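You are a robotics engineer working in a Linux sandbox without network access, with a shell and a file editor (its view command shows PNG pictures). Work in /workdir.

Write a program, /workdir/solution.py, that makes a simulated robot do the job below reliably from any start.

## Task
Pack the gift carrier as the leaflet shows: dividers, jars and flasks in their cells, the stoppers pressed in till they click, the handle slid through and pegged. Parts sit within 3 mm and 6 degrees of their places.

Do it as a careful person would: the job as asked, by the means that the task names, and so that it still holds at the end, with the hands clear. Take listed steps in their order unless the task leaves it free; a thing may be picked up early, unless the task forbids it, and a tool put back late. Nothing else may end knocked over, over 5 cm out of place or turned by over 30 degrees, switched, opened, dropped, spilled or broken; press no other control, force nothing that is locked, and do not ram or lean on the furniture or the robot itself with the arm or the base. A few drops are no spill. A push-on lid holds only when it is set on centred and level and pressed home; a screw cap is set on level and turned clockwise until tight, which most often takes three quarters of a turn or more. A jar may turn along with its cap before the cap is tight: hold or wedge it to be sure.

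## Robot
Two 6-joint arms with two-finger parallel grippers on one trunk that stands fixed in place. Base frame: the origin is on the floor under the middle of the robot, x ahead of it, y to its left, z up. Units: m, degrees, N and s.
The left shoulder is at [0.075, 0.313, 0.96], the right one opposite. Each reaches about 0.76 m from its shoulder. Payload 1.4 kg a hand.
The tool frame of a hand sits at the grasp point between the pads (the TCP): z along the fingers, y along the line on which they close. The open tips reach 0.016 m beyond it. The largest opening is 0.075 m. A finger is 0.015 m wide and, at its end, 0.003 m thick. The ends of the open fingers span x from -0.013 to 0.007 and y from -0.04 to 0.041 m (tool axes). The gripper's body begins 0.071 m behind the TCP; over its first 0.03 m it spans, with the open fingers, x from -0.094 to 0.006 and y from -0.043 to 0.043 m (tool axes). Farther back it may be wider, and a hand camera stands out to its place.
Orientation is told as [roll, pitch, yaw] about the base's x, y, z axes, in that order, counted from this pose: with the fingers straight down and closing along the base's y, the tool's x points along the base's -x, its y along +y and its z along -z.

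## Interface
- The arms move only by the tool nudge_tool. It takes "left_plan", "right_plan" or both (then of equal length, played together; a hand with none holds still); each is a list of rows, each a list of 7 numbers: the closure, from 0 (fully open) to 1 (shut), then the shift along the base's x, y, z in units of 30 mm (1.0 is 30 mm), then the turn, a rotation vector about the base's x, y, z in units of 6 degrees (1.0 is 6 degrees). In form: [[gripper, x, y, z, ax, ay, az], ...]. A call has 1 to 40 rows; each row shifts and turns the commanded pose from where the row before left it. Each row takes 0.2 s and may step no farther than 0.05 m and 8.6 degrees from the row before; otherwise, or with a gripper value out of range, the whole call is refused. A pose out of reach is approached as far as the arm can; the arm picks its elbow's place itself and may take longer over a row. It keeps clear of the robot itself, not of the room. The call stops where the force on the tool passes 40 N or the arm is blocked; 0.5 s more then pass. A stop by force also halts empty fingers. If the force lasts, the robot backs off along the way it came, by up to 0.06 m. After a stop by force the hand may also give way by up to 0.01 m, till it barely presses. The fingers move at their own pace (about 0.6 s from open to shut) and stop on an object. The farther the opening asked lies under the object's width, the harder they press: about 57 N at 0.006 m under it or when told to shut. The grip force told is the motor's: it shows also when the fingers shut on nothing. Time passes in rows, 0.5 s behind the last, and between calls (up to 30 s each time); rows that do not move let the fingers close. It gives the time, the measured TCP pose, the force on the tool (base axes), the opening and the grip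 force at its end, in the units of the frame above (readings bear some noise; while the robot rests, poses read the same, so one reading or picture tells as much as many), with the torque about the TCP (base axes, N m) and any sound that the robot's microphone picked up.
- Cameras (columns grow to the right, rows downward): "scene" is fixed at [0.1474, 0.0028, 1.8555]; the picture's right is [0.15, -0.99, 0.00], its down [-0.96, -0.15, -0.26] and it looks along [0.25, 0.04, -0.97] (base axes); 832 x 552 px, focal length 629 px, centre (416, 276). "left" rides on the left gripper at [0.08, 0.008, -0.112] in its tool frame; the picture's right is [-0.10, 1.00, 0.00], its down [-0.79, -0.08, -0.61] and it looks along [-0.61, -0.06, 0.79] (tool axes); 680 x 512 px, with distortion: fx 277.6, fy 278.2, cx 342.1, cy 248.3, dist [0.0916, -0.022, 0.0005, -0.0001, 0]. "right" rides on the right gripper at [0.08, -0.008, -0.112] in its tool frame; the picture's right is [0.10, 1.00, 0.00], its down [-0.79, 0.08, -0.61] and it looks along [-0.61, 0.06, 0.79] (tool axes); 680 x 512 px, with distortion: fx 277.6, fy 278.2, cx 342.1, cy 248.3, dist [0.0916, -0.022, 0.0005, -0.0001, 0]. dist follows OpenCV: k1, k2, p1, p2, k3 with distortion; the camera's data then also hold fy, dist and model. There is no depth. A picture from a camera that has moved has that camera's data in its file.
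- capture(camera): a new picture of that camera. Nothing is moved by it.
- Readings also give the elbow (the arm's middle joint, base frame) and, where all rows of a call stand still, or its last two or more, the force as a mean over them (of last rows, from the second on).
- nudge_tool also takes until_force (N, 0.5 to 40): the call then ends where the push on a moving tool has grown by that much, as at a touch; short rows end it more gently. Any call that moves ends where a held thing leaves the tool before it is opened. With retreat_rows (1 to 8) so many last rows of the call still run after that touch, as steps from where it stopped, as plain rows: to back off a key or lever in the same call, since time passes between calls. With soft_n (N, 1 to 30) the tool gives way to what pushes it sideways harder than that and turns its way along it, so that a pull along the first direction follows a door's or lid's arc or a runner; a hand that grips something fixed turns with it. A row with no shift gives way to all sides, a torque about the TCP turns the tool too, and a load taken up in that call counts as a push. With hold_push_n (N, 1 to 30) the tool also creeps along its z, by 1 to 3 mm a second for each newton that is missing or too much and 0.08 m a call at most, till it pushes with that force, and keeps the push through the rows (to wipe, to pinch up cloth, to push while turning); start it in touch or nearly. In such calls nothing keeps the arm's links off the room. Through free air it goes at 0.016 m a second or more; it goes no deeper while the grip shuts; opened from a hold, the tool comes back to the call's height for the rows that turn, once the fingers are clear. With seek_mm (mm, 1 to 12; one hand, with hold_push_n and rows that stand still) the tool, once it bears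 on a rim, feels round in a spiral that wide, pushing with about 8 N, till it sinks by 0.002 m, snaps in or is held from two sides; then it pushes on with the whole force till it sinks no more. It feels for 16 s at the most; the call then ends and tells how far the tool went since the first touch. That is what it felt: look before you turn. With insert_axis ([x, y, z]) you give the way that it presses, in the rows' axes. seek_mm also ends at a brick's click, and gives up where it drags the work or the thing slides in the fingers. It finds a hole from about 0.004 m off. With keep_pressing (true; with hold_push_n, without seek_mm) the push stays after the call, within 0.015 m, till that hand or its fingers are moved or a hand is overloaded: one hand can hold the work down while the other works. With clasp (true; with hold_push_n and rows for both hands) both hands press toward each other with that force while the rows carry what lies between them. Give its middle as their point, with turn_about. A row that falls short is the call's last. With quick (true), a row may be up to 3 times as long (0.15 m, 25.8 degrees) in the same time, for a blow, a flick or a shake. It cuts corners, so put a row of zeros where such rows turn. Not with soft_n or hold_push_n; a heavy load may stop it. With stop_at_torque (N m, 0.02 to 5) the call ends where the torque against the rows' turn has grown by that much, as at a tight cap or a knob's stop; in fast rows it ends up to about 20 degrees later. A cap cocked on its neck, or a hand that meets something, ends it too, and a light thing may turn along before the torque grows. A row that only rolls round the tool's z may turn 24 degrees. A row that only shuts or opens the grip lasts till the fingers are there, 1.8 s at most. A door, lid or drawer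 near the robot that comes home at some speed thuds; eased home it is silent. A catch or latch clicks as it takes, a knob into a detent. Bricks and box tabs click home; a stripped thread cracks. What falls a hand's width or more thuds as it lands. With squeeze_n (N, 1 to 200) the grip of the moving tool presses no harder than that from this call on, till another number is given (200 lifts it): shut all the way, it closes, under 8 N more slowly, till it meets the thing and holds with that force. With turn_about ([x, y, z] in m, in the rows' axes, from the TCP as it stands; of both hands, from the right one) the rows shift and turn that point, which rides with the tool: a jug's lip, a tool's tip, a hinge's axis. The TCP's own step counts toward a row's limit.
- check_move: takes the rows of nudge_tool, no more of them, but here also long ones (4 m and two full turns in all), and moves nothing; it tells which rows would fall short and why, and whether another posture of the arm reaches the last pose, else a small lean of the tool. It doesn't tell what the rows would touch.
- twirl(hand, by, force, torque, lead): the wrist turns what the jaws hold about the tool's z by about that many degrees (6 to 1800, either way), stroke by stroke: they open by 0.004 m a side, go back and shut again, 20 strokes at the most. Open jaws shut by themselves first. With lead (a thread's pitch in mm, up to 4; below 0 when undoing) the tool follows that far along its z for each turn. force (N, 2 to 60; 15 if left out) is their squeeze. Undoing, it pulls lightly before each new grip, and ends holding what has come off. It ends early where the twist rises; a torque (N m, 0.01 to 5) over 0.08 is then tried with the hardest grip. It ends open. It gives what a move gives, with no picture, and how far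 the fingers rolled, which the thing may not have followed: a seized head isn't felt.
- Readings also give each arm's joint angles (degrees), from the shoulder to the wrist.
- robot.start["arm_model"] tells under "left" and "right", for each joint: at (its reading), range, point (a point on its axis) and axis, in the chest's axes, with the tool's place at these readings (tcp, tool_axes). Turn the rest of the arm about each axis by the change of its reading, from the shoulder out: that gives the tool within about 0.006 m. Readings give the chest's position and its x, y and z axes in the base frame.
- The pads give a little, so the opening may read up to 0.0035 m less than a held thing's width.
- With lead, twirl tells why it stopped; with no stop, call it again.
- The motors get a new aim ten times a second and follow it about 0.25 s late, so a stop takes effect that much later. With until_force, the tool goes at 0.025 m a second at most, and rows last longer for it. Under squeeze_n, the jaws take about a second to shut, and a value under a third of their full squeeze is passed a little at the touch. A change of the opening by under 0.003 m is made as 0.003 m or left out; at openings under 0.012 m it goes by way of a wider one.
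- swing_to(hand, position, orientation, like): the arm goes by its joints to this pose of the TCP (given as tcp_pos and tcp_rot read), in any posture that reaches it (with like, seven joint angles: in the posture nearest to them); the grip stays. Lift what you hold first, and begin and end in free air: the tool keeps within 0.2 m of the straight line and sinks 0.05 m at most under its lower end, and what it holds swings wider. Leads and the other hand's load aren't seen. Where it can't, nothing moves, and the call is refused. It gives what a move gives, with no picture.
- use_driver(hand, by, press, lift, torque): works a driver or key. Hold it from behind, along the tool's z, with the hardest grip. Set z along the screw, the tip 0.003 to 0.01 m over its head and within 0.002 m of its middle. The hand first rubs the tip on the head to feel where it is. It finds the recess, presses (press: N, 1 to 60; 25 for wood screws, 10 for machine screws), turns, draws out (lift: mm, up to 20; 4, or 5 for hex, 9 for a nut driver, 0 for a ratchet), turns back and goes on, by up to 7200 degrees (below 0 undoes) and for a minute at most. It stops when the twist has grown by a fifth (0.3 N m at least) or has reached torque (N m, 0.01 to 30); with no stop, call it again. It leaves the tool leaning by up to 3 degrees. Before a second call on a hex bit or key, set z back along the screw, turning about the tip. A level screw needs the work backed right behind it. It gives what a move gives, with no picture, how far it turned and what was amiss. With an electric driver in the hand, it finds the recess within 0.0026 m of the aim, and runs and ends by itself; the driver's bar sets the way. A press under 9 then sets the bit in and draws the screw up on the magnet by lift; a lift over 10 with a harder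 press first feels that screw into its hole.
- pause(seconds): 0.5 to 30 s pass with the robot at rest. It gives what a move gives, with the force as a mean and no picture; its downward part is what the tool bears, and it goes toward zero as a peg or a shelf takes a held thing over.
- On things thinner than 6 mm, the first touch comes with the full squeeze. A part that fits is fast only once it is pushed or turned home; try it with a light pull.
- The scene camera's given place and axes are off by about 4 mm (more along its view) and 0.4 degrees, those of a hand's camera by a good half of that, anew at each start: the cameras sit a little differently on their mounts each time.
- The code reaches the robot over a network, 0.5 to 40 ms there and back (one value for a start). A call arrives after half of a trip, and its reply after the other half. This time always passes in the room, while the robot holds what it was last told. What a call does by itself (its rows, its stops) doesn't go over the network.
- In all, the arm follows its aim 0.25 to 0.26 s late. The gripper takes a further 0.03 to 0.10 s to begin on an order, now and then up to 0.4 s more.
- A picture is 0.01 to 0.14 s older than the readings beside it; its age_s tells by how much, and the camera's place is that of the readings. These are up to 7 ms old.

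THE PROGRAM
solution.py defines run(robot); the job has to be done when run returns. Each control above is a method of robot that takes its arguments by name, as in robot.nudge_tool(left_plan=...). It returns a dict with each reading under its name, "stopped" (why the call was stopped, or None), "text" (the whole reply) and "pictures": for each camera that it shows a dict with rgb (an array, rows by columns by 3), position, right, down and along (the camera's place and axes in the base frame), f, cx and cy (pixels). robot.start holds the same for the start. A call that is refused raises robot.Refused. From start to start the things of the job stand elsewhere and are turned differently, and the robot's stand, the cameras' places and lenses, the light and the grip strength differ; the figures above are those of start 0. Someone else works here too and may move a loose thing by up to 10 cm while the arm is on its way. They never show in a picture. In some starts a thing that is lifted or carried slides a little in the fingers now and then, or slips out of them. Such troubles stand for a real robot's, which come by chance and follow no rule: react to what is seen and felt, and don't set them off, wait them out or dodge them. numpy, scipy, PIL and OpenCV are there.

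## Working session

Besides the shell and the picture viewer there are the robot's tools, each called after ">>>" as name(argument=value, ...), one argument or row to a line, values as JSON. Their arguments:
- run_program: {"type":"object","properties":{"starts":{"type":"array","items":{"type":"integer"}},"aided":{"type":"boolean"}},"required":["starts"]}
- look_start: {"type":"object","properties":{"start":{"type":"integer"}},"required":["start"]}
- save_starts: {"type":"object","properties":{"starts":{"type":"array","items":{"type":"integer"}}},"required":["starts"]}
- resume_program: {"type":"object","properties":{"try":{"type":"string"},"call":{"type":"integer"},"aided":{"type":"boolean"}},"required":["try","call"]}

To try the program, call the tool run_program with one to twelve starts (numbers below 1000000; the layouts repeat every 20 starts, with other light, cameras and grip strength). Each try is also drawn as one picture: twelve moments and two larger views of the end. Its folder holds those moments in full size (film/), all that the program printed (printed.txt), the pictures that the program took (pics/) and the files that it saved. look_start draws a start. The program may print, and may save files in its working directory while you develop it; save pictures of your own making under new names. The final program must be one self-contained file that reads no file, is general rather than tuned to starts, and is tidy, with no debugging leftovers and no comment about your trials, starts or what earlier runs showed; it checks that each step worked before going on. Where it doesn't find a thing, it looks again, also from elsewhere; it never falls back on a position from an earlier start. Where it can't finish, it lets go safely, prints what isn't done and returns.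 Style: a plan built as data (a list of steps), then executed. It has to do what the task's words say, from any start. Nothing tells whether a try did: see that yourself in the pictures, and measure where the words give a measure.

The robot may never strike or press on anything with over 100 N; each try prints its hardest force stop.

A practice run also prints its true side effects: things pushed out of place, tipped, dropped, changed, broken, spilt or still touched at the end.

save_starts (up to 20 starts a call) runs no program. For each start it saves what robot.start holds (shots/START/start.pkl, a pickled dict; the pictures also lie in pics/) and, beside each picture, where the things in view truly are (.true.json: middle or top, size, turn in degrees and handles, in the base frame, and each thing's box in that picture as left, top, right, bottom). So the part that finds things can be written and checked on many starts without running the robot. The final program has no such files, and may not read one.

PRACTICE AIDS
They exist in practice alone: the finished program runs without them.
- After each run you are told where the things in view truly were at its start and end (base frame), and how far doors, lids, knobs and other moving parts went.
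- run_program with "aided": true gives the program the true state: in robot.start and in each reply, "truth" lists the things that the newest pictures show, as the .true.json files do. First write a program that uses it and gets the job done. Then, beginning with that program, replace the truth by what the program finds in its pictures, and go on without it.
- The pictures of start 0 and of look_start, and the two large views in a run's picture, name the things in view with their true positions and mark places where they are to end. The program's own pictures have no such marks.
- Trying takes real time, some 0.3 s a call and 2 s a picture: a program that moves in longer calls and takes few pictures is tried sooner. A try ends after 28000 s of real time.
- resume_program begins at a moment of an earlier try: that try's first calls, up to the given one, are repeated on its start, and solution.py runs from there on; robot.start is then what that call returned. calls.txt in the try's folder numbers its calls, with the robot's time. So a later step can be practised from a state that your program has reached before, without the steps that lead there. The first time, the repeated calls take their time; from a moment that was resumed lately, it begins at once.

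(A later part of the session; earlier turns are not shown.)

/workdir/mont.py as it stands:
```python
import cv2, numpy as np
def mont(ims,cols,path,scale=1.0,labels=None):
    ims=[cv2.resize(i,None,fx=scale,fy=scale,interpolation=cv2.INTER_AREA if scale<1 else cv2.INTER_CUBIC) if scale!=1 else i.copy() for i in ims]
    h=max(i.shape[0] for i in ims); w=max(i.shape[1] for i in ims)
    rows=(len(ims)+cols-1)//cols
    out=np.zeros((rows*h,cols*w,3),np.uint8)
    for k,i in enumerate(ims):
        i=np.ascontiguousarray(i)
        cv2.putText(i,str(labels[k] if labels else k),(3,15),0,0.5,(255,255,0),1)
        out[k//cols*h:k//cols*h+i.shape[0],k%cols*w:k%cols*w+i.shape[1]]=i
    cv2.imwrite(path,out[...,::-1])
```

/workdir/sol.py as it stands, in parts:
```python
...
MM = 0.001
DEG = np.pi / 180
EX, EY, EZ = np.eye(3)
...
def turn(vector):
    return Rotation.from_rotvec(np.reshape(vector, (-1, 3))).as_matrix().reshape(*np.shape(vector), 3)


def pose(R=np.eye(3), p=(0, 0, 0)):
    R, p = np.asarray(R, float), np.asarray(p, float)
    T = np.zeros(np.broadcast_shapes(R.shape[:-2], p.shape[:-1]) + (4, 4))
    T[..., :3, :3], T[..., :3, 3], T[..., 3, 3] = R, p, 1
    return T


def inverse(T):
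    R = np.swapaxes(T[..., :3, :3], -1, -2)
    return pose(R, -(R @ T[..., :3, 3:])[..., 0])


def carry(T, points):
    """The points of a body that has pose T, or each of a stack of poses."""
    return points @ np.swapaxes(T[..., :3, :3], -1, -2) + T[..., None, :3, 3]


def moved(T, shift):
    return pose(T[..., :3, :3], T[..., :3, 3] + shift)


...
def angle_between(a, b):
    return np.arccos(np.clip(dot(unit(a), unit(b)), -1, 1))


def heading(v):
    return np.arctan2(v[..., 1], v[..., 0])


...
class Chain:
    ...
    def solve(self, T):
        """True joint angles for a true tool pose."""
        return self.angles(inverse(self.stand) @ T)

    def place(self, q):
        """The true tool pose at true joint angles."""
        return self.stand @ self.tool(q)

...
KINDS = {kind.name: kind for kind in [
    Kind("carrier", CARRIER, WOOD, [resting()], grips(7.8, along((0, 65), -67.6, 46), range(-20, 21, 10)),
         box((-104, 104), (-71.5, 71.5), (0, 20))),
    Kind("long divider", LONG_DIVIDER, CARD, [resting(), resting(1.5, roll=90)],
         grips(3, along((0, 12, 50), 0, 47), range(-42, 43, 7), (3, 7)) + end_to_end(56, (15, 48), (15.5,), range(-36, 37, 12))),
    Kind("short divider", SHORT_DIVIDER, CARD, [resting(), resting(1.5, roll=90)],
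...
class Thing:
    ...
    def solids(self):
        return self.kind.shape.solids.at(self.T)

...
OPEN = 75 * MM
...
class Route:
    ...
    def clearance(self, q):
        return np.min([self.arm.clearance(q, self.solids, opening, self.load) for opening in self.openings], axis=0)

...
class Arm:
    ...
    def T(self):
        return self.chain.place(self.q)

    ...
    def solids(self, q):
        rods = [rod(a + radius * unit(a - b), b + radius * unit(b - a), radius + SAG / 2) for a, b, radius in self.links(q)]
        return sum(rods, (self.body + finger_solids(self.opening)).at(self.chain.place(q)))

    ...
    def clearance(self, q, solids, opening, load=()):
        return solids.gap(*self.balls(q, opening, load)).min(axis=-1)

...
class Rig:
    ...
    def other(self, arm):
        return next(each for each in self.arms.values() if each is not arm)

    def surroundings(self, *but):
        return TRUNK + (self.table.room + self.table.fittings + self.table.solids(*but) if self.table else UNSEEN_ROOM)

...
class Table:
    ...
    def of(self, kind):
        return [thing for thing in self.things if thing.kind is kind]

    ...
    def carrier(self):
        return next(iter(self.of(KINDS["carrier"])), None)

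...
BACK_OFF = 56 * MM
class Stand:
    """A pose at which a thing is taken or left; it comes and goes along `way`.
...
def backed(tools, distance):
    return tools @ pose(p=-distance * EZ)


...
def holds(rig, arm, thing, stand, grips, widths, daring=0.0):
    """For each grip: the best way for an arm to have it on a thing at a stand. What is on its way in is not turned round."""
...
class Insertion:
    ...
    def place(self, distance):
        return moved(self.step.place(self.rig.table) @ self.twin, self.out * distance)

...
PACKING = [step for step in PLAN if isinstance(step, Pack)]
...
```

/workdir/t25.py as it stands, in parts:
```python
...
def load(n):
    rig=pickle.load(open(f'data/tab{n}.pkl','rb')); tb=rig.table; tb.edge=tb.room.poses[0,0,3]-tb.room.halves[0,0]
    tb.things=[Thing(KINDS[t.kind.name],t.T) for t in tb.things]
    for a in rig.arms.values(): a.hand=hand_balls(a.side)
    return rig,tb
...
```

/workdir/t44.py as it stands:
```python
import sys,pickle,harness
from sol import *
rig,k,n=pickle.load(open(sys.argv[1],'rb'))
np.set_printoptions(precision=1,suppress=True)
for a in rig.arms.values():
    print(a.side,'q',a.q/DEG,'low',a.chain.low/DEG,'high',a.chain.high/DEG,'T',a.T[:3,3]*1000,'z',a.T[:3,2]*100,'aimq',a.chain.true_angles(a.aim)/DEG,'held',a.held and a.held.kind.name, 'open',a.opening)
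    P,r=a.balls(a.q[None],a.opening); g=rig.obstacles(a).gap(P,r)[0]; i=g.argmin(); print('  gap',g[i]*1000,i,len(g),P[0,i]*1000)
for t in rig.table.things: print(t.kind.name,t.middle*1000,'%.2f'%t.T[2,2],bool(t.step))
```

View /workdir/runs/041_start75/film.png

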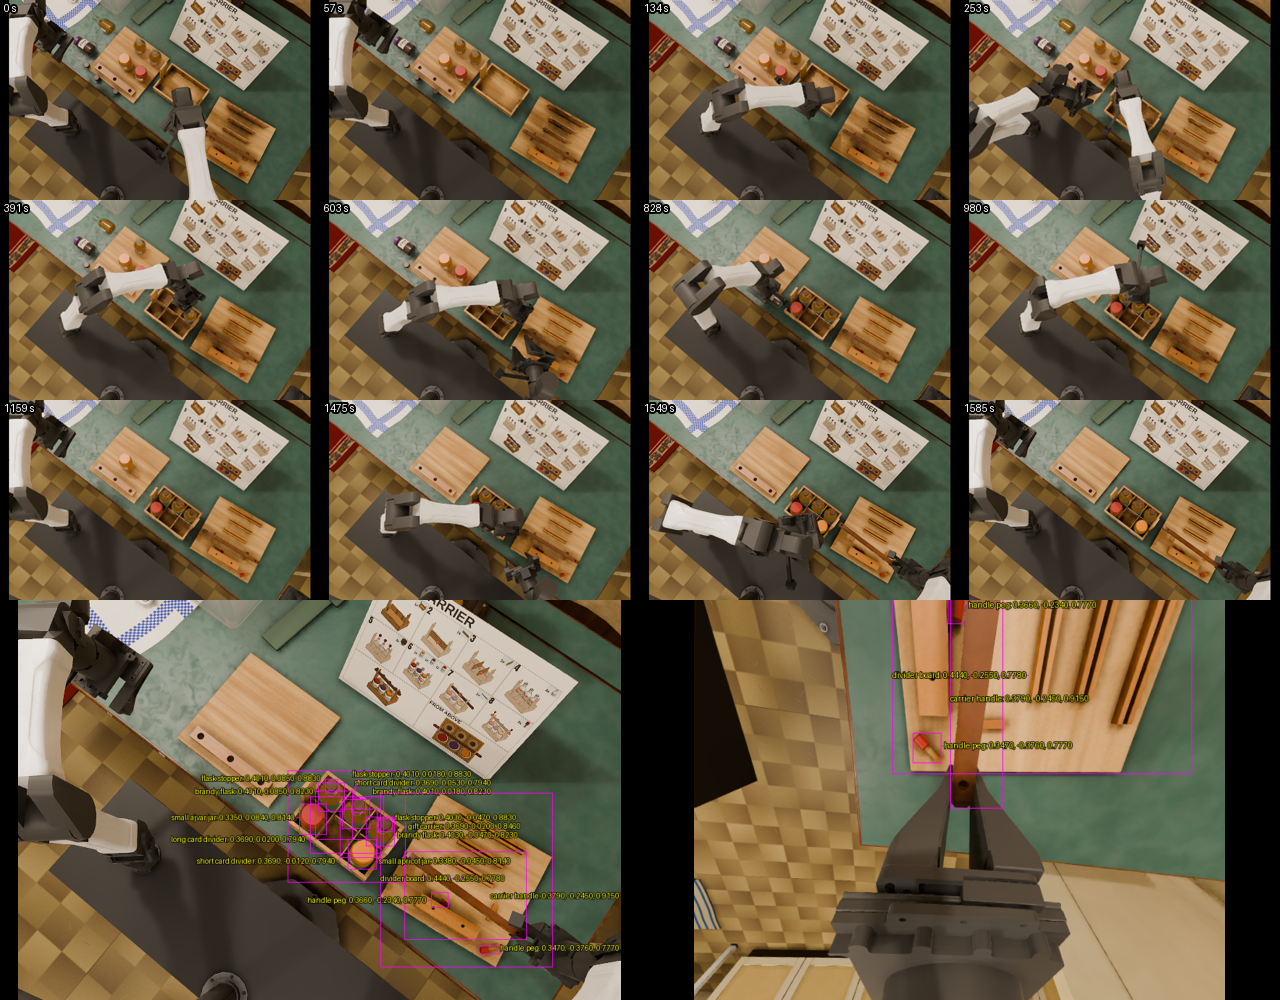

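```bash
cd /workdir && cat > t71.py <<'E'
import sys,pickle,harness
from sol import *
np.set_printoptions(precision=1,suppress=True)
for p in sys.argv[1:]:
    rig=pickle.load(open(p,'rb'))[0]
    print(p,[(T[:3,3]*1000,round(heading(T[:3,0])/DEG,1),round(angle_between(T[:3,2],EZ)/DEG,1)) for T in rig.table.boards],'edge',rig.table.edge)
E
python t71.py runs/041_start75/tr578.pkl runs/041_start75/ck606.pkl runs/041_start75/ck698.pkl; grep -n "" runs/041_start75/dev.txt | awk '$2>=900' | cut -c1-250 | head -50; sed -n '/^class Calibration/,$p' src/g_calib.py
```

```text
runs/041_start75/tr578.pkl [(array([784.5, 121.1, 769.4]), np.float64(-89.9), np.float64(0.1)), (array([ 444.7, -249.9,  770.6]), np.float64(-84.2), np.float64(0.2))] edge 0.2580000000000001
runs/041_start75/ck606.pkl [(array([780.2, 115.1, 769.4]), np.float64(-89.7), np.float64(0.1)), (array([ 445. , -250.2,  770.6]), np.float64(-84.1), np.float64(0.2))] edge 0.2580000000000001
runs/041_start75/ck698.pkl [(array([783.6, 117.4, 769.4]), np.float64(-89.8), np.float64(0.1)), (array([ 444.9, -250.1,  770.6]), np.float64(-84.1), np.float64(0.2))] edge 0.2580000000000001
176:Trying again: the left arm was stopped: stopped in row 3 (left hand): the force on the tool passed its limit at 42 N (the readings are from after the stop); the commanded pose is now the measured one
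183:Trying again: the plum butter jar cannot be set down as it lies in the hand
187:Trying again: the plum butter jar cannot be set down as it lies in the hand
202:Trying again: the plum butter jar is not where it was
214:Trying again: no plum butter jar is in sight
225:Trying again: no plum butter jar is in sight
236:Trying again: no plum butter jar is in sight
263: 900    fit carrier lr 0.54 n493 d 1.1 -3.1 -0.6 -0.1 0.0 1.1 
264: 900    fit ajvar jar lr 0.85 n105 d 1.0 0.7 0.0 -0.3 -0.5 -0.0 err -0.8 1.5 -0.6 tilt 1/0
265: 900    fit apricot jar lr 0.74 n151 d 0.1 0.2 -0.6 -0.2 -0.1 -0.0 err 1.1 -0.3 -1.4 tilt 0/0
266: 900    fit flask lr 0.76 n313 d 1.1 1.1 -0.4 0.3 -0.4 -0.0 err -0.9 2.2 -0.1 tilt 1/0
267: 900    fit flask lr 0.69 n464 d 0.4 -0.3 -0.5 -0.4 -0.2 -0.0 err 1.3 1.4 -1.0 tilt 1/0
268: 900    fit flask lr 0.74 n481 d 1.0 0.1 -0.3 -0.3 -0.4 -0.0 err 1.0 1.6 -0.7 tilt 1/0
269: 900 done 11.5 t 1505 real 1479 
270: 900    review 3 mine 1.7 0.9 -0.5 | true 1.9 1.5 -0.0 tilt 0
271: 900    review 4 mine 1.5 0.4 -0.8 | true 1.9 -0.5 -0.0 tilt 0
272: 900    review 5 mine -1.2 0.6 -0.7 | true -0.1 -0.5 -0.0 tilt 0
273: 900    review 9 mine -0.3 -0.5 -0.6 | true 1.9 -1.5 0.5 tilt 0
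274: 900    review 10 
275: 900    review 11 mine -0.5 0.6 -0.3 | true -0.1 1.5 0.5 tilt 0
276: 900 STEP 12 the handle at 0 mm fro
277: 900  pick handle right at 405.3 -254.5 787.9 up 1.00 grip 119.7 0.0 13.7 lean 14 tilt 14 cost 0.3 play 7.5
278: 904    fit handle rr 0.67 n196 d -0.8 1.5 1.5 -0.1 -0.0 -0.2 err -2.0 2.1 0.2 tilt 0/0
279: 911    creep r 1.5/1 0.6/0 0.1/1 0.5/1 0.2/-0 0.6/0 0.3/-1 lead 1.1 0.2 -1.4 F -0.3 0.5 2.5
280: 912    opening 13.4 53.5
281: 919    fit carrier rls 0.82 n801 d -0.4 0.5 -0.0 0.0 -0.0 -1.5 
282: 919    fit handle rls 0.79 n396 d 0.6 -0.6 -1.8 -0.3 -1.5 0.0 err -1.6 -1.2 -1.3 tilt 2/0
283: 923    creep r 3.9/1 1.6/2 1.0/1 1.6/-0 lead 0.6 1.1 2.4 F 5.1 -2.6 0.2
284: 926    fit carrier rls 0.83 n804 d 0.1 0.3 -0.0 -0.0 -0.0 -0.2 
285: 926    fit handle rls 0.77 n412 d 0.1 -0.6 -0.8 0.5 0.0 -0.0 err -1.1 0.3 -2.7 tilt 1/2
286: 935    creep r 1.3g0 0.8g2 8.7g5 4.4/2 2.1/2 2.1/1 0.5/-0 lead 1.8 1.1 3.5 F 4.1 -2.3 -0.4
287: 938    fit carrier rls 0.83 n803 d 0.2 0.0 -0.0 -0.0 -0.0 0.0 
288: 938    fit handle rls 0.76 n411 d -0.8 -0.4 4.7 2.4 0.0 0.4 err -1.7 -1.1 -2.4 tilt 3/3
289: 943    creep r 5.5/-1 3.2/1 0.7/-0 1.7/0 lead 0.0 -0.7 1.5 F 3.9 -2.1 0.0
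290: 946    fit carrier rls 0.83 n800 d -0.0 0.0 -0.0 -0.0 -0.0 0.0 
291: 946    fit handle rls 0.80 n410 d 0.0 0.1 0.1 0.1 0.1 -0.0 err -1.2 -0.8 -2.8 tilt 0/1
292: 955    creep r 1.6g0 1.5g3 7.7g6 5.2/1 2.4/2 1.8/2 1.0/0 lead 0.7 1.3 3.1 F 4.2 -2.9 0.0
293: 958    fit carrier rls 0.84 n802 d 0.1 0.1 -0.0 -0.0 -0.0 -0.0 
294: 958    fit handle rls 0.76 n410 d 0.4 -0.1 3.9 1.8 -0.2 -0.2 err -1.0 -0.8 -2.1 tilt 2/2
295: 963    creep r 5.6/-2 3.2/2 1.0/-1 1.6/0 lead 0.4 -0.9 0.4 F 2.9 -1.9 -2.0
296: 966    fit carrier rls 0.84 n799 d 0.0 -0.0 -0.0 -0.0 -0.0 0.0 
297: 966    fit handle rls 0.79 n406 d -0.0 0.3 0.3 -0.1 -0.2 -0.0 err -1.5 -0.4 -2.5 tilt 0/2
298: 975    creep r 1.2g0 2.1g3 8.4g6 4.7/2 2.4/2 0.2/1 0.2/1 lead 1.4 1.5 2.3 F 4.4 -2.1 0.1
299: 978    fit carrier rls 0.84 n802 d 0.1 0.1 -0.0 -0.0 -0.0 0.0 
300: 978    fit handle rls 0.78 n406 d -0.0 -0.4 3.2 1.7 0.0 0.0 err -1.0 -1.5 -2.2 tilt 2/2
301: 979 TROUBLE Blocked the handle does not go in pass_through
302:Trying again: the handle does not go in
303: 983 NOT done 12 t 1586 real 1579 
class Calibration:
    """Bundle adjustment of views under the arms' kinematics, from features and from the edges of known bodies.

    The unknowns are the poses of the views and the bodies, and last the errors of both arms.
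    """

    def __init__(self, chains, views, seats):
        self.chains, self.views, self.given = chains, views, [view.T for view in views]
        self.seen_in, self.track, self.places = feature_tracks(views)
        self.mean = np.tile(ERROR_MEAN, 2)
        prior = np.diag(np.tile(ERROR_SPREAD, 2) ** 2) + np.kron(np.ones((2, 2)), np.diag(np.r_[np.zeros(18), TRUNK_SPREAD ** 2]))
        for k, side in enumerate(chains):
            seat = slice(24 * k + 12, 24 * k + 18)
            self.mean[seat], prior[seat, seat] = seats[side]
        self.information = np.linalg.inv(prior)
        self.points = self.sure = None

    def feature_terms(self, n, scale):
        """The normal equations of the features, and the function that moves their points along with a change."""
        seen_in, track, m = self.seen_in, self.track, len(self.track)
        cameras, focal = np.array([view.T for view in self.views])[seen_in], np.array([view.focal[0] for view in self.views])[seen_in]
        offset = self.points[track] - cameras[:, :3, 3]
        local = np.einsum("nji,nj->ni", cameras[:, :3, :3], offset)
        depth = np.maximum(local[:, 2:], 0.05)
        miss = (local[:, :2] / depth - self.places) * focal[:, None]
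        trust = (local[:, 2] > 0.05) / np.sqrt(1 + (norm(miss) / scale) ** 2) / max(0.4, scale / 4)
        lens = np.concatenate([np.eye(2) + np.zeros((m, 1, 1)), -(local[:, :2] / depth)[..., None]], 2)
        by_point = (lens * (focal * trust / depth[:, 0])[:, None, None]) @ np.swapaxes(cameras[:, :3, :3], 1, 2)
        by_camera = np.concatenate([-by_point, np.cross(by_point, offset[:, None])], 2)
        Jp = sparse.bsr_matrix((by_point, track, np.arange(m + 1)), shape=(2 * m, self.points.size)).tocsr()
        Jc = sparse.bsr_matrix((by_camera, seen_in, np.arange(m + 1)), shape=(2 * m, n)).tocsr()
        residual = (miss * trust[:, None]).ravel()
        blocks = (Jp.T @ Jp + sparse.identity(self.points.size)).tobsr((3, 3))
        blocks.data = np.linalg.inv(blocks.data)
        mixed = Jc.T @ Jp
        self.sure = (np.bincount(track, norm(miss) < 1) >= 3) & (np.trace(blocks.data, axis1=1, axis2=2) < (4 * MM) ** 2)
        return ((Jc.T @ Jc - mixed @ blocks @ mixed.T).toarray(), Jc.T @ residual - mixed @ (blocks @ (Jp.T @ residual)),
                lambda change: self.points - (blocks @ (Jp.T @ residual + mixed.T @ change)).reshape(-1, 3))

    def view_terms(self, n):
        """For each view: how its distance from the expected pose changes, that distance, and its weight."""
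        for i, view in enumerate(self.views):
            J = np.eye(6, n, 6 * i)
            spread, expected = np.diag(np.repeat([5 * MM, 0.4 * DEG], 3) ** 2), self.given[i]
            if view.name in self.chains:
                chain, read, first = self.chains[view.name], view.hands[view.name][0], n - 48 + 24 * list(SIDES).index(view.name)
                J[:, first:first + 24] = -camera_jacobian(chain, read)
                play = J[:, first:first + 6] * JOINT_PLAY
                spread, expected = play @ play.T + np.diag(np.repeat([0.15 * MM, 0.03 * DEG], 3) ** 2), chain.camera(read)
            yield J, step_to(expected, view.T), np.linalg.inv(spread)

    def body_terms(self, n, bodies, blur):
        """The same for each body in each view, and for its standing level at its height."""
        for k, (shape, T, height) in enumerate(bodies):
            own = np.eye(6, n, 6 * (len(self.views) + k))
            yield own[2:5], np.r_[T[2, 3] - height, np.cross(EZ, T[:3, 2])[:2]], np.diag(np.array([0.2 * MM, 0.05 * DEG, 0.05 * DEG]) ** -2)
            for i, view in enumerate(self.views):
                motion, where, strength = outline_terms(shape, T, view, Solids(), int(2 * blur + 1))
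                weights = strength * np.exp(-0.5 * (where / blur) ** 2)
                pull = np.sum(weights ** 2 * where, axis=0) / (np.sum(weights ** 2, axis=0) + 1e-12)
                lever = np.eye(6)
                lever[:3, 3:] = np.cross(np.eye(3), T[:3, 3] - view.T[:3, 3]).T
                yield motion.T @ (own - lever @ np.eye(6, n, 6 * i)), -pull, np.diag(weights.max(axis=0, initial=0) / blur ** 2)

    def adjust(self, scales, bodies=()):
        """One round for each scale of error, in pixels. Bodies are lists of a shape, its pose and its height."""
        n = 6 * (len(self.views) + len(bodies)) + 48
        for round_, scale in enumerate(scales):
            if round_ in (0, 3, 6, 10):
                self.points = triangulate(np.array([view.T for view in self.views]), self.seen_in, self.track, self.places)
            H, g, moved_points = self.feature_terms(n, scale / 3 if bodies else scale)
            errors = np.concatenate([chain.errors for chain in self.chains.values()])
            for J, miss, weight in [*self.view_terms(n), *self.body_terms(n, bodies, scale),
                                    (np.eye(48, n, n - 48), errors - self.mean, self.information)]:
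                H, g = H + J.T @ weight @ J, g + J.T @ weight @ miss
            change = -np.linalg.solve(H, g)
            self.points, steps = moved_points(change), change[:-48].reshape(-1, 6)
            for view, step in zip(self.views, steps):
                view.T = stepped(view.T, step)
            for body, step in zip(bodies, steps[len(self.views):]):
                body[1] = stepped(body[1], step)
            for chain, own in zip(self.chains.values(), (errors + change[-48:]).reshape(2, 24)):
                chain.errors = own
```

```bash
cd /workdir && python t71.py runs/041_start81/tr904.pkl runs/041_start77/tr117.pkl runs/041_start77/tr179.pkl; python t44.py runs/041_start77/tr117.pkl | cut -c1-250 | head -4; ls runs/041_start77/pics | awk -F_ '$1>=108 && $1<=122' | grep png| tr '\n' ' '; ls runs/041_start81/pics | awk -F_ '$1>=895 && $1<=915' | grep png | tr '\n' ' '; cat ov.py
```

```text
runs/041_start81/tr904.pkl [(array([480.9, 324.3, 770. ]), np.float64(-89.9), np.float64(0.0)), (array([ 490.9, -257.9,  770. ]), np.float64(-85.0), np.float64(0.0))] edge 0.30300000000000016
runs/041_start77/tr117.pkl [(array([475.8, 424.6, 769.9]), np.float64(-89.9), np.float64(0.0)), (array([ 483.1, -146.2,  770. ]), np.float64(-87.1), np.float64(0.0))] edge 0.30000000000000016
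runs/041_start77/tr179.pkl [(array([475.6, 424.8, 769.9]), np.float64(-89.8), np.float64(0.0)), (array([ 486.5, -146. ,  770. ]), np.float64(-86.9), np.float64(0.0))] edge 0.30000000000000016
left q [-35.7 -32.5  39.3  52.5 -30.9  47. ] low [-173.  -178.     8.   -74.3  -88.  -118. ] high [148.   28.  161.3 101.7  88.  118. ] T [489.5 -72.4 864. ] z [  8.8 -67.1 -73.6] aimq [-35.6 -32.8  40.2  52.2 -30.5  46.3] held None open 0.018
  gap 24.526651 57 177 [480.5 -78.7 849.7]
right q [-36.9 -89.   77.5  93.3   6.6 -37.7] low [-148.  -178.     8.   -74.3  -88.  -118. ] high [173.   28.  161.3 101.7  88.  118. ] T [ 268.7 -461.9 1033.9] z [ 19.6   1.2 -98.1] aimq [-36.9 -89.   77.1  93.8   6.1 -37.2] held None open 0.075
  gap 30.0 0 177 [ 274.8 -422.7 1021.3]
113_right.png 114_left.png 895_scene.png 898_left.png 899_right.png 900_scene.png 904_right.png 906_right.png """ov.py out run:file:idx,idx ... : cells of overlay sheets side by side"""
import sys,cv2,numpy as np
cells=[]
for a in sys.argv[1:]:
    run,f,idx=a.split(':'); im=cv2.imread(f'runs/{run}/ov_{f}.jpg'); w=im.shape[1]//6; h=260 if im.shape[0]>=259 else im.shape[0]
    for k in map(int,idx.split(',')):
        c=im[k//6*h:k//6*h+h,k%6*w:k%6*w+w]; c=c[:,:np.flatnonzero(c.max(axis=(0,2))>25).max()+1]; cells.append(cv2.copyMakeBorder(c,0,260-c.shape[0],0,3,0))
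o=np.hstack(cells); cv2.imwrite('v/x.jpg',cv2.resize(o,None,fx=1.4,fy=1.4) if o.shape[1]<900 else o)
```

```bash
cd /workdir && python - <<'E'
import cv2,numpy as np
def cell(p): 
    im=cv2.imread(p); return im
a=cv2.imread('runs/041_start77/ov_1_112.jpg'); print(a.shape)
b=cv2.imread('runs/041_start81/ov_14_896.jpg'); print(b.shape)
c=cv2.imread('runs/041_start81/pics/906_right.png')
E
cat > t72.py <<'E'
import sys,pickle,harness,cv2
from sol import *
from dev import overlay
np.set_printoptions(precision=1,suppress=True)
rig=pickle.load(open('runs/041_start81/ck954.pkl','rb'))[0]
B=rig.table.boards[1]
for t in rig.table.of(KINDS['peg']):
    print(carry(inverse(B),carry(t.T,np.array([[0,0,0],[0,0,.024],[0,0,.04]])))*1000,t.handicap.max())
t=[t for t in rig.table.of(KINDS['peg']) if not t.step][0]
for lift in (0,1,2):
  for daring in (0,.003,.005):
    here=Stand(moved(t.T,lift*MM*EZ),40*MM*EZ,(7.5,3.5))
    for arm in rig.arms.values():
        h=holds(rig,arm,t,here,t.kind.grips,t.kind.widths,daring); c=np.array([x.cost for x in h]); print(lift,daring,arm.side,np.isfinite(c).sum(),c.min())
E
python t72.py; python ov.py 041_start81:14_896:0,1 041_start77:1_112:0,1
```

```text
(260, 942, 3)
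(260, 1194, 3)
[[-383.3  -49.5  123.6]
 [-383.2  -49.9  147.6]
 [-383.2  -50.2  163.6]] 0.0
[[ 35.1 -82.7   7.1]
 [ 58.3 -76.5   7.2]
 [ 73.7 -72.3   7.2]] 2.0
0 0 left 0 inf
0 0 right 0 inf
0 0.003 left 0 inf
0 0.003 right 0 inf
0 0.005 left 0 inf
0 0.005 right 41 15.535523261370745
1 0 left 0 inf
1 0 right 0 inf
1 0.003 left 0 inf
1 0.003 right 0 inf
1 0.005 left 0 inf
1 0.005 right 43 15.558402757991304
2 0 left 0 inf
2 0 right 0 inf
2 0.003 left 0 inf
2 0.003 right 1 14.744653879657946
2 0.005 left 0 inf
2 0.005 right 44 14.744653879657946
```

View /workdir/v/x.jpg

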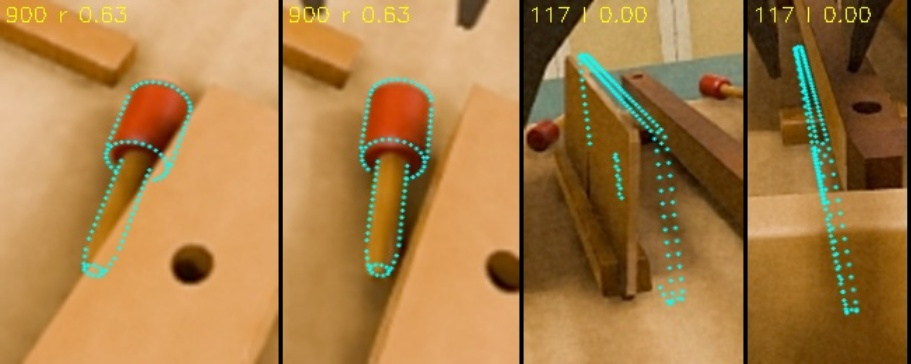

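```bash
cd /workdir && awk '$1>=60 && $1<=100' runs/041_start77/dev.txt | cut -c1-200 | head -8; cat > t73.py <<'E'
import sys,pickle,harness,cv2,time
from sol import *
np.set_printoptions(precision=1,suppress=True)
rig=pickle.load(open('runs/041_start77/tr179.pkl','rb'))[0]
tb=rig.table; giver=rig.holder; thing=giver.held; taker=rig.other(giver); kind=thing.kind
for step in PACKING[1:3]:
    goal=Stand(step.place(tb),tb.carrier.T[:3,:3]@step.way,short=step.short)
    for arm in rig.arms.values():
      for daring in (0,.003):
        c=np.array([h.cost for h in holds(rig,arm,thing,goal,kind.grips,kind.widths,daring)]); o=np.argsort(c)[:5]
        print(step.name[:30],arm.side,daring,np.isfinite(c).sum(),[(round(kind.grips[k][0,3]*1000),round(np.arctan2(-kind.grips[k][0,2],-kind.grips[k][2,2])/DEG),round(c[k],1)) for k in o])
step=PACKING[1];goal=Stand(step.place(tb),tb.carrier.T[:3,:3]@step.way,short=step.short)
draw,count=rig.draw,40000; around=rig.surroundings(thing)
costs = np.array([hold.cost for hold in holds(rig, taker, thing, goal, kind.grips, kind.widths)])
poses = pose(turn(draw.normal(0, 2, (count, 3))), draw.uniform([0.3, -0.2, 0.92], [0.55, 0.2, 1.12], (count, 3)))
grips, twins = draw.choice(np.argsort(costs)[:20], count), kind.twins[draw.integers(2, size=count)]
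tools = {giver: poses @ inverse(giver.grip), taker: poses @ twins @ kind.grips[grips]}
q = {arm: arm.chain.solve(np.stack([tool, backed(tool, BACK_OFF)], 1)) for arm, tool in tools.items()}
slack = np.min([arm.chain.slack(q[arm]) for arm in q], axis=(0, 2)); print((slack>6*DEG).sum())
res=[]
for k in np.flatnonzero(slack>6*DEG)[:600]:
    res.append([min(arm.clearance(q[arm][k], around + rig.other(arm).solids(q[rig.other(arm)][k, 0]), op).min() for arm in q) for op in (OPEN,.02)])
res=np.array(res)*1000; print(np.sort(res[:,0])[-10:],np.sort(res[:,1])[-10:], 'giver opening',giver.opening)
E
python t73.py
```

```text
  62    creep l 1.6/2 0.7/1 0.7/0 0.8/-0 0.6/0 0.5/-1 0.2/0 lead 0.6 0.9 -1.7 F 0.4 -0.3 2.9
  63    opening 7.8 53.0
  68    fit carrier ls 0.75 n637 d -2.9 -0.5 0.9 -0.0 -0.0 1.3 
  68 done -1 t 148 real 202 
  68 STEP 0 the long divider at 0 
  69  pick long divider right at 593.4 -140.8 797.6 up 1.00 grip -51.2 0.0 53.9 lean -14 tilt 17 cost 2.5 play 7.5
  73    fit long divider rr 0.81 n343 d -1.0 -0.9 0.1 -0.0 -0.2 -0.1 err 0.0 -0.1 -1.3 tilt 0/0
  80    creep r 2.1/1 3.5/-2 1.9/2 2.1/3 0.4/0 0.3/-0 0.5/0 lead 1.2 0.8 -1.5 F -8.3 -2.1 0.8
the short divider at -32.5 mm  left 0 88 [(-38, -7, np.float64(0.1)), (-38, -7, np.float64(0.1)), (-39, -14, np.float64(0.1)), (-38, -14, np.float64(0.1)), (27, -14, np.float64(0.1))]
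the short divider at -32.5 mm  left 0.003 90 [(-38, -7, np.float64(0.1)), (-38, -7, np.float64(0.1)), (-39, -14, np.float64(0.1)), (-38, -14, np.float64(0.1)), (27, -14, np.float64(0.1))]
the short divider at -32.5 mm  right 0 0 [(16, -42, np.float64(inf)), (14, -42, np.float64(inf)), (17, -35, np.float64(inf)), (14, -35, np.float64(inf)), (17, -28, np.float64(inf))]
the short divider at -32.5 mm  right 0.003 0 [(16, -42, np.float64(inf)), (14, -42, np.float64(inf)), (17, -35, np.float64(inf)), (14, -35, np.float64(inf)), (17, -28, np.float64(inf))]
the short divider at 32.5 mm f left 0 85 [(-38, -7, np.float64(0.1)), (-38, -7, np.float64(0.1)), (-39, -14, np.float64(0.1)), (-38, -14, np.float64(0.1)), (28, -14, np.float64(0.1))]
the short divider at 32.5 mm f left 0.003 85 [(-38, -7, np.float64(0.1)), (-38, -7, np.float64(0.1)), (-39, -14, np.float64(0.1)), (-38, -14, np.float64(0.1)), (28, -14, np.float64(0.1))]
the short divider at 32.5 mm f right 0 28 [(27, -28, np.float64(0.4)), (25, -28, np.float64(0.4)), (-38, -14, np.float64(0.5)), (-39, -14, np.float64(0.5)), (37, -28, np.float64(0.7))]
the short divider at 32.5 mm f right 0.003 43 [(27, -28, np.float64(0.4)), (25, -28, np.float64(0.4)), (-38, -14, np.float64(0.5)), (-39, -14, np.float64(0.5)), (37, -28, np.float64(0.7))]
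427
[-37.3 -37.3 -37.3 -36.9 -36.9 -36.8 -35.7 -35.5 -34.  -33.8] [-37.3 -37.3 -37.3 -36.9 -36.9 -36.8 -35.7 -35.5 -34.  -33.8] giver opening 0.002
```

```bash
cd /workdir && cat t21.py | head -40; ls runs/041_start75/*.pkl | grep tour; cat src/d_shape.py | sed -n 1,75p
```

```text
from dev import *
import sys, sol
ob=sol.best_of; LOG=[]
def bo(*a):
    m=ob(*a); LOG.append(m); return m
sol.best_of=bo
for n in map(int,sys.argv[1:]):
    rig,V,X=calibrated(n,'cal'); B=X['boards']; t0=time.time(); tr=truth(n); [v.cache.pop("tones",0) for v in V]
    tb=Table(V,B,X['pts']); out=[]
    for name,kind in KINDS.items():
        LOG.clear(); tb.search(kind,V,[],12); want=CONTENTS.get(name,1)
        if len(tb.of(kind))<want or len(LOG)>want+len(BERTHS.get(name,[]))+2: out.append(name[:4]+('!! ' if len(tb.of(kind))<want else ' ')+' '.join('%.2f'%m.score for m in LOG if m.score>.42)+' (%d)'%len(LOG))
    P=np.array([t.middle for t in tb.things]); Q=np.array([min((u['centre'] for u in tr if kname(u)==t.kind.name),key=lambda c:norm(c-t.middle)) for t in tb.things])
    ok=norm(P-Q)<.04; R=Rotation.align_vectors((Q[ok]-Q[ok].mean(0))*[1,1,0],(P[ok]-P[ok].mean(0))*[1,1,0])[0].as_matrix(); E=((P-P[ok].mean(0)*[1,1,0])@R.T+Q[ok].mean(0)*[1,1,0]-Q)*1000
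    print(n,'%.0fs'%(time.time()-t0),'mean z %.1f sd'%E[:,2].mean(),E.std(0).round(1),[(t.kind.name,e.round(1).tolist()) for t,e in zip(tb.things,E) if norm(e)>4],' | '.join(out),flush=True)

runs/041_start75/tour606.pkl
runs/041_start75/tour698.pkl
runs/041_start75/tour747.pkl
runs/041_start75/tour796.pkl
runs/041_start75/tour845.pkl
# ---------------------------------------------------------------- shapes

class Solids:
    """Boxes and upright cylinders, each with a pose and half sizes, for questions of room and sight."""

    def __init__(self, poses=(), halves=(), round_=()):
        self.poses = np.reshape(poses, (-1, 4, 4))
        self.halves = np.reshape(halves, (-1, 3))
        self.round = np.array(round_, bool)

    def __add__(self, other):
        return Solids(np.r_[self.poses, other.poses], np.r_[self.halves, other.halves], np.r_[self.round, other.round])

    def at(self, T):
        return Solids(T @ self.poses, self.halves, self.round)

    def gap(self, points, radii=0.0, most=0.03):
        """From each ball to the nearest solid, up to `most`; negative inside."""
        flat = np.ascontiguousarray(points.reshape(-1, 3).T, np.float32)
        radii = np.broadcast_to(np.float32(radii), points.shape[:-1]).ravel()
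        least = np.full(len(radii), most, np.float32)
        low, high = flat - (radii + most), flat + (radii + most)
        extents = (np.abs(self.poses[:, :3, :3]) @ self.halves[..., None])[..., 0]
        starts, ends = np.float32(self.poses[:, :3, 3] - extents), np.float32(self.poses[:, :3, 3] + extents)
        within = (starts < high.max(axis=1, initial=-9)) & (ends > low.min(axis=1, initial=9))
        for k in np.flatnonzero(within.all(axis=1)):
            near = np.flatnonzero((low[2] < ends[k, 2]) & (low[1] < ends[k, 1]) & (high[1] > starts[k, 1])
                                  & (low[0] < ends[k, 0]) & (high[0] > starts[k, 0]))
            T, half = np.float32(self.poses[k]), np.float32(self.halves[k])
            local = T[:3, :3].T @ (flat[:, near] - T[:3, 3:])
            if self.round[k]:
                out = np.array([np.hypot(local[0], local[1]) - half[0], np.abs(local[2]) - half[2]])
            else:
                out = np.abs(local) - half[:, None]
            gap = np.sqrt(np.sum(np.maximum(out, 0) ** 2, axis=0)) + np.minimum(out.max(axis=0), 0)
            least[near] = np.minimum(least[near], gap - radii[near])
        return least.reshape(points.shape[:-1])

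    def skins(self, spacing):
        """Points on the surface of each solid."""
        skins = []
        for T, half, is_round in zip(self.poses, self.halves, self.round):
            x, y, z = (np.linspace(-h, h, int(2 * h / spacing) + 2) for h in half)
            if is_round:
                points = np.array([(*p, h) for p in circle(half[0], int(6.3 * half[0] / spacing) + 8) for h in z])
            else:
                points = np.array(list(itertools.product(x, y, z)))
                points = points[(np.abs(points) == half).any(axis=1)]
            skins.append(carry(T, points))
        return skins

    def hides(self, points, eye, inset=0.6 * MM):
        """Whether a solid stands between the eye and each point."""
        middle = points.mean(axis=0)
        apart = self.poses[:, :3, 3] - middle
        along = np.clip(apart @ (eye - middle) / dot(eye - middle, eye - middle), 0, 1)
        near = norm(apart - along[:, None] * (eye - middle)) < norm(self.halves) + norm(points - middle).max()
        back, is_round = inverse(self.poses[near]), self.round[near]
        start = np.moveaxis(carry(back, points), -1, 0).copy()
        way = np.moveaxis(carry(back, eye[None]), -1, 0) - start + 1e-12
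        half = (self.halves[near] - inset).T[..., None]
        low, high = (-half - start) / way, (half - start) / way
        enter, leave = np.minimum(low, high), np.maximum(low, high)
        (x, y, _), (u, v, _) = start[:, is_round], way[:, is_round]
        a, b = u * u + v * v, u * x + v * y
        root = np.sqrt(np.maximum(b * b - a * (x * x + y * y - half[0, is_round] ** 2), 0))
        enter[:2, is_round], leave[:2, is_round] = (-b - root) / a, (-b + root) / a
        return (np.maximum(enter.max(axis=0), 0) < np.minimum(leave.min(axis=0), 1)).any(axis=0)


def box(x, y, z):
    """A box from its spans in millimetres."""
    spans = np.sort(np.array([x, y, z], float), axis=1) * MM
    return Solids([pose(p=spans.mean(axis=1))], [np.diff(spans)[:, 0] / 2], [False])
```

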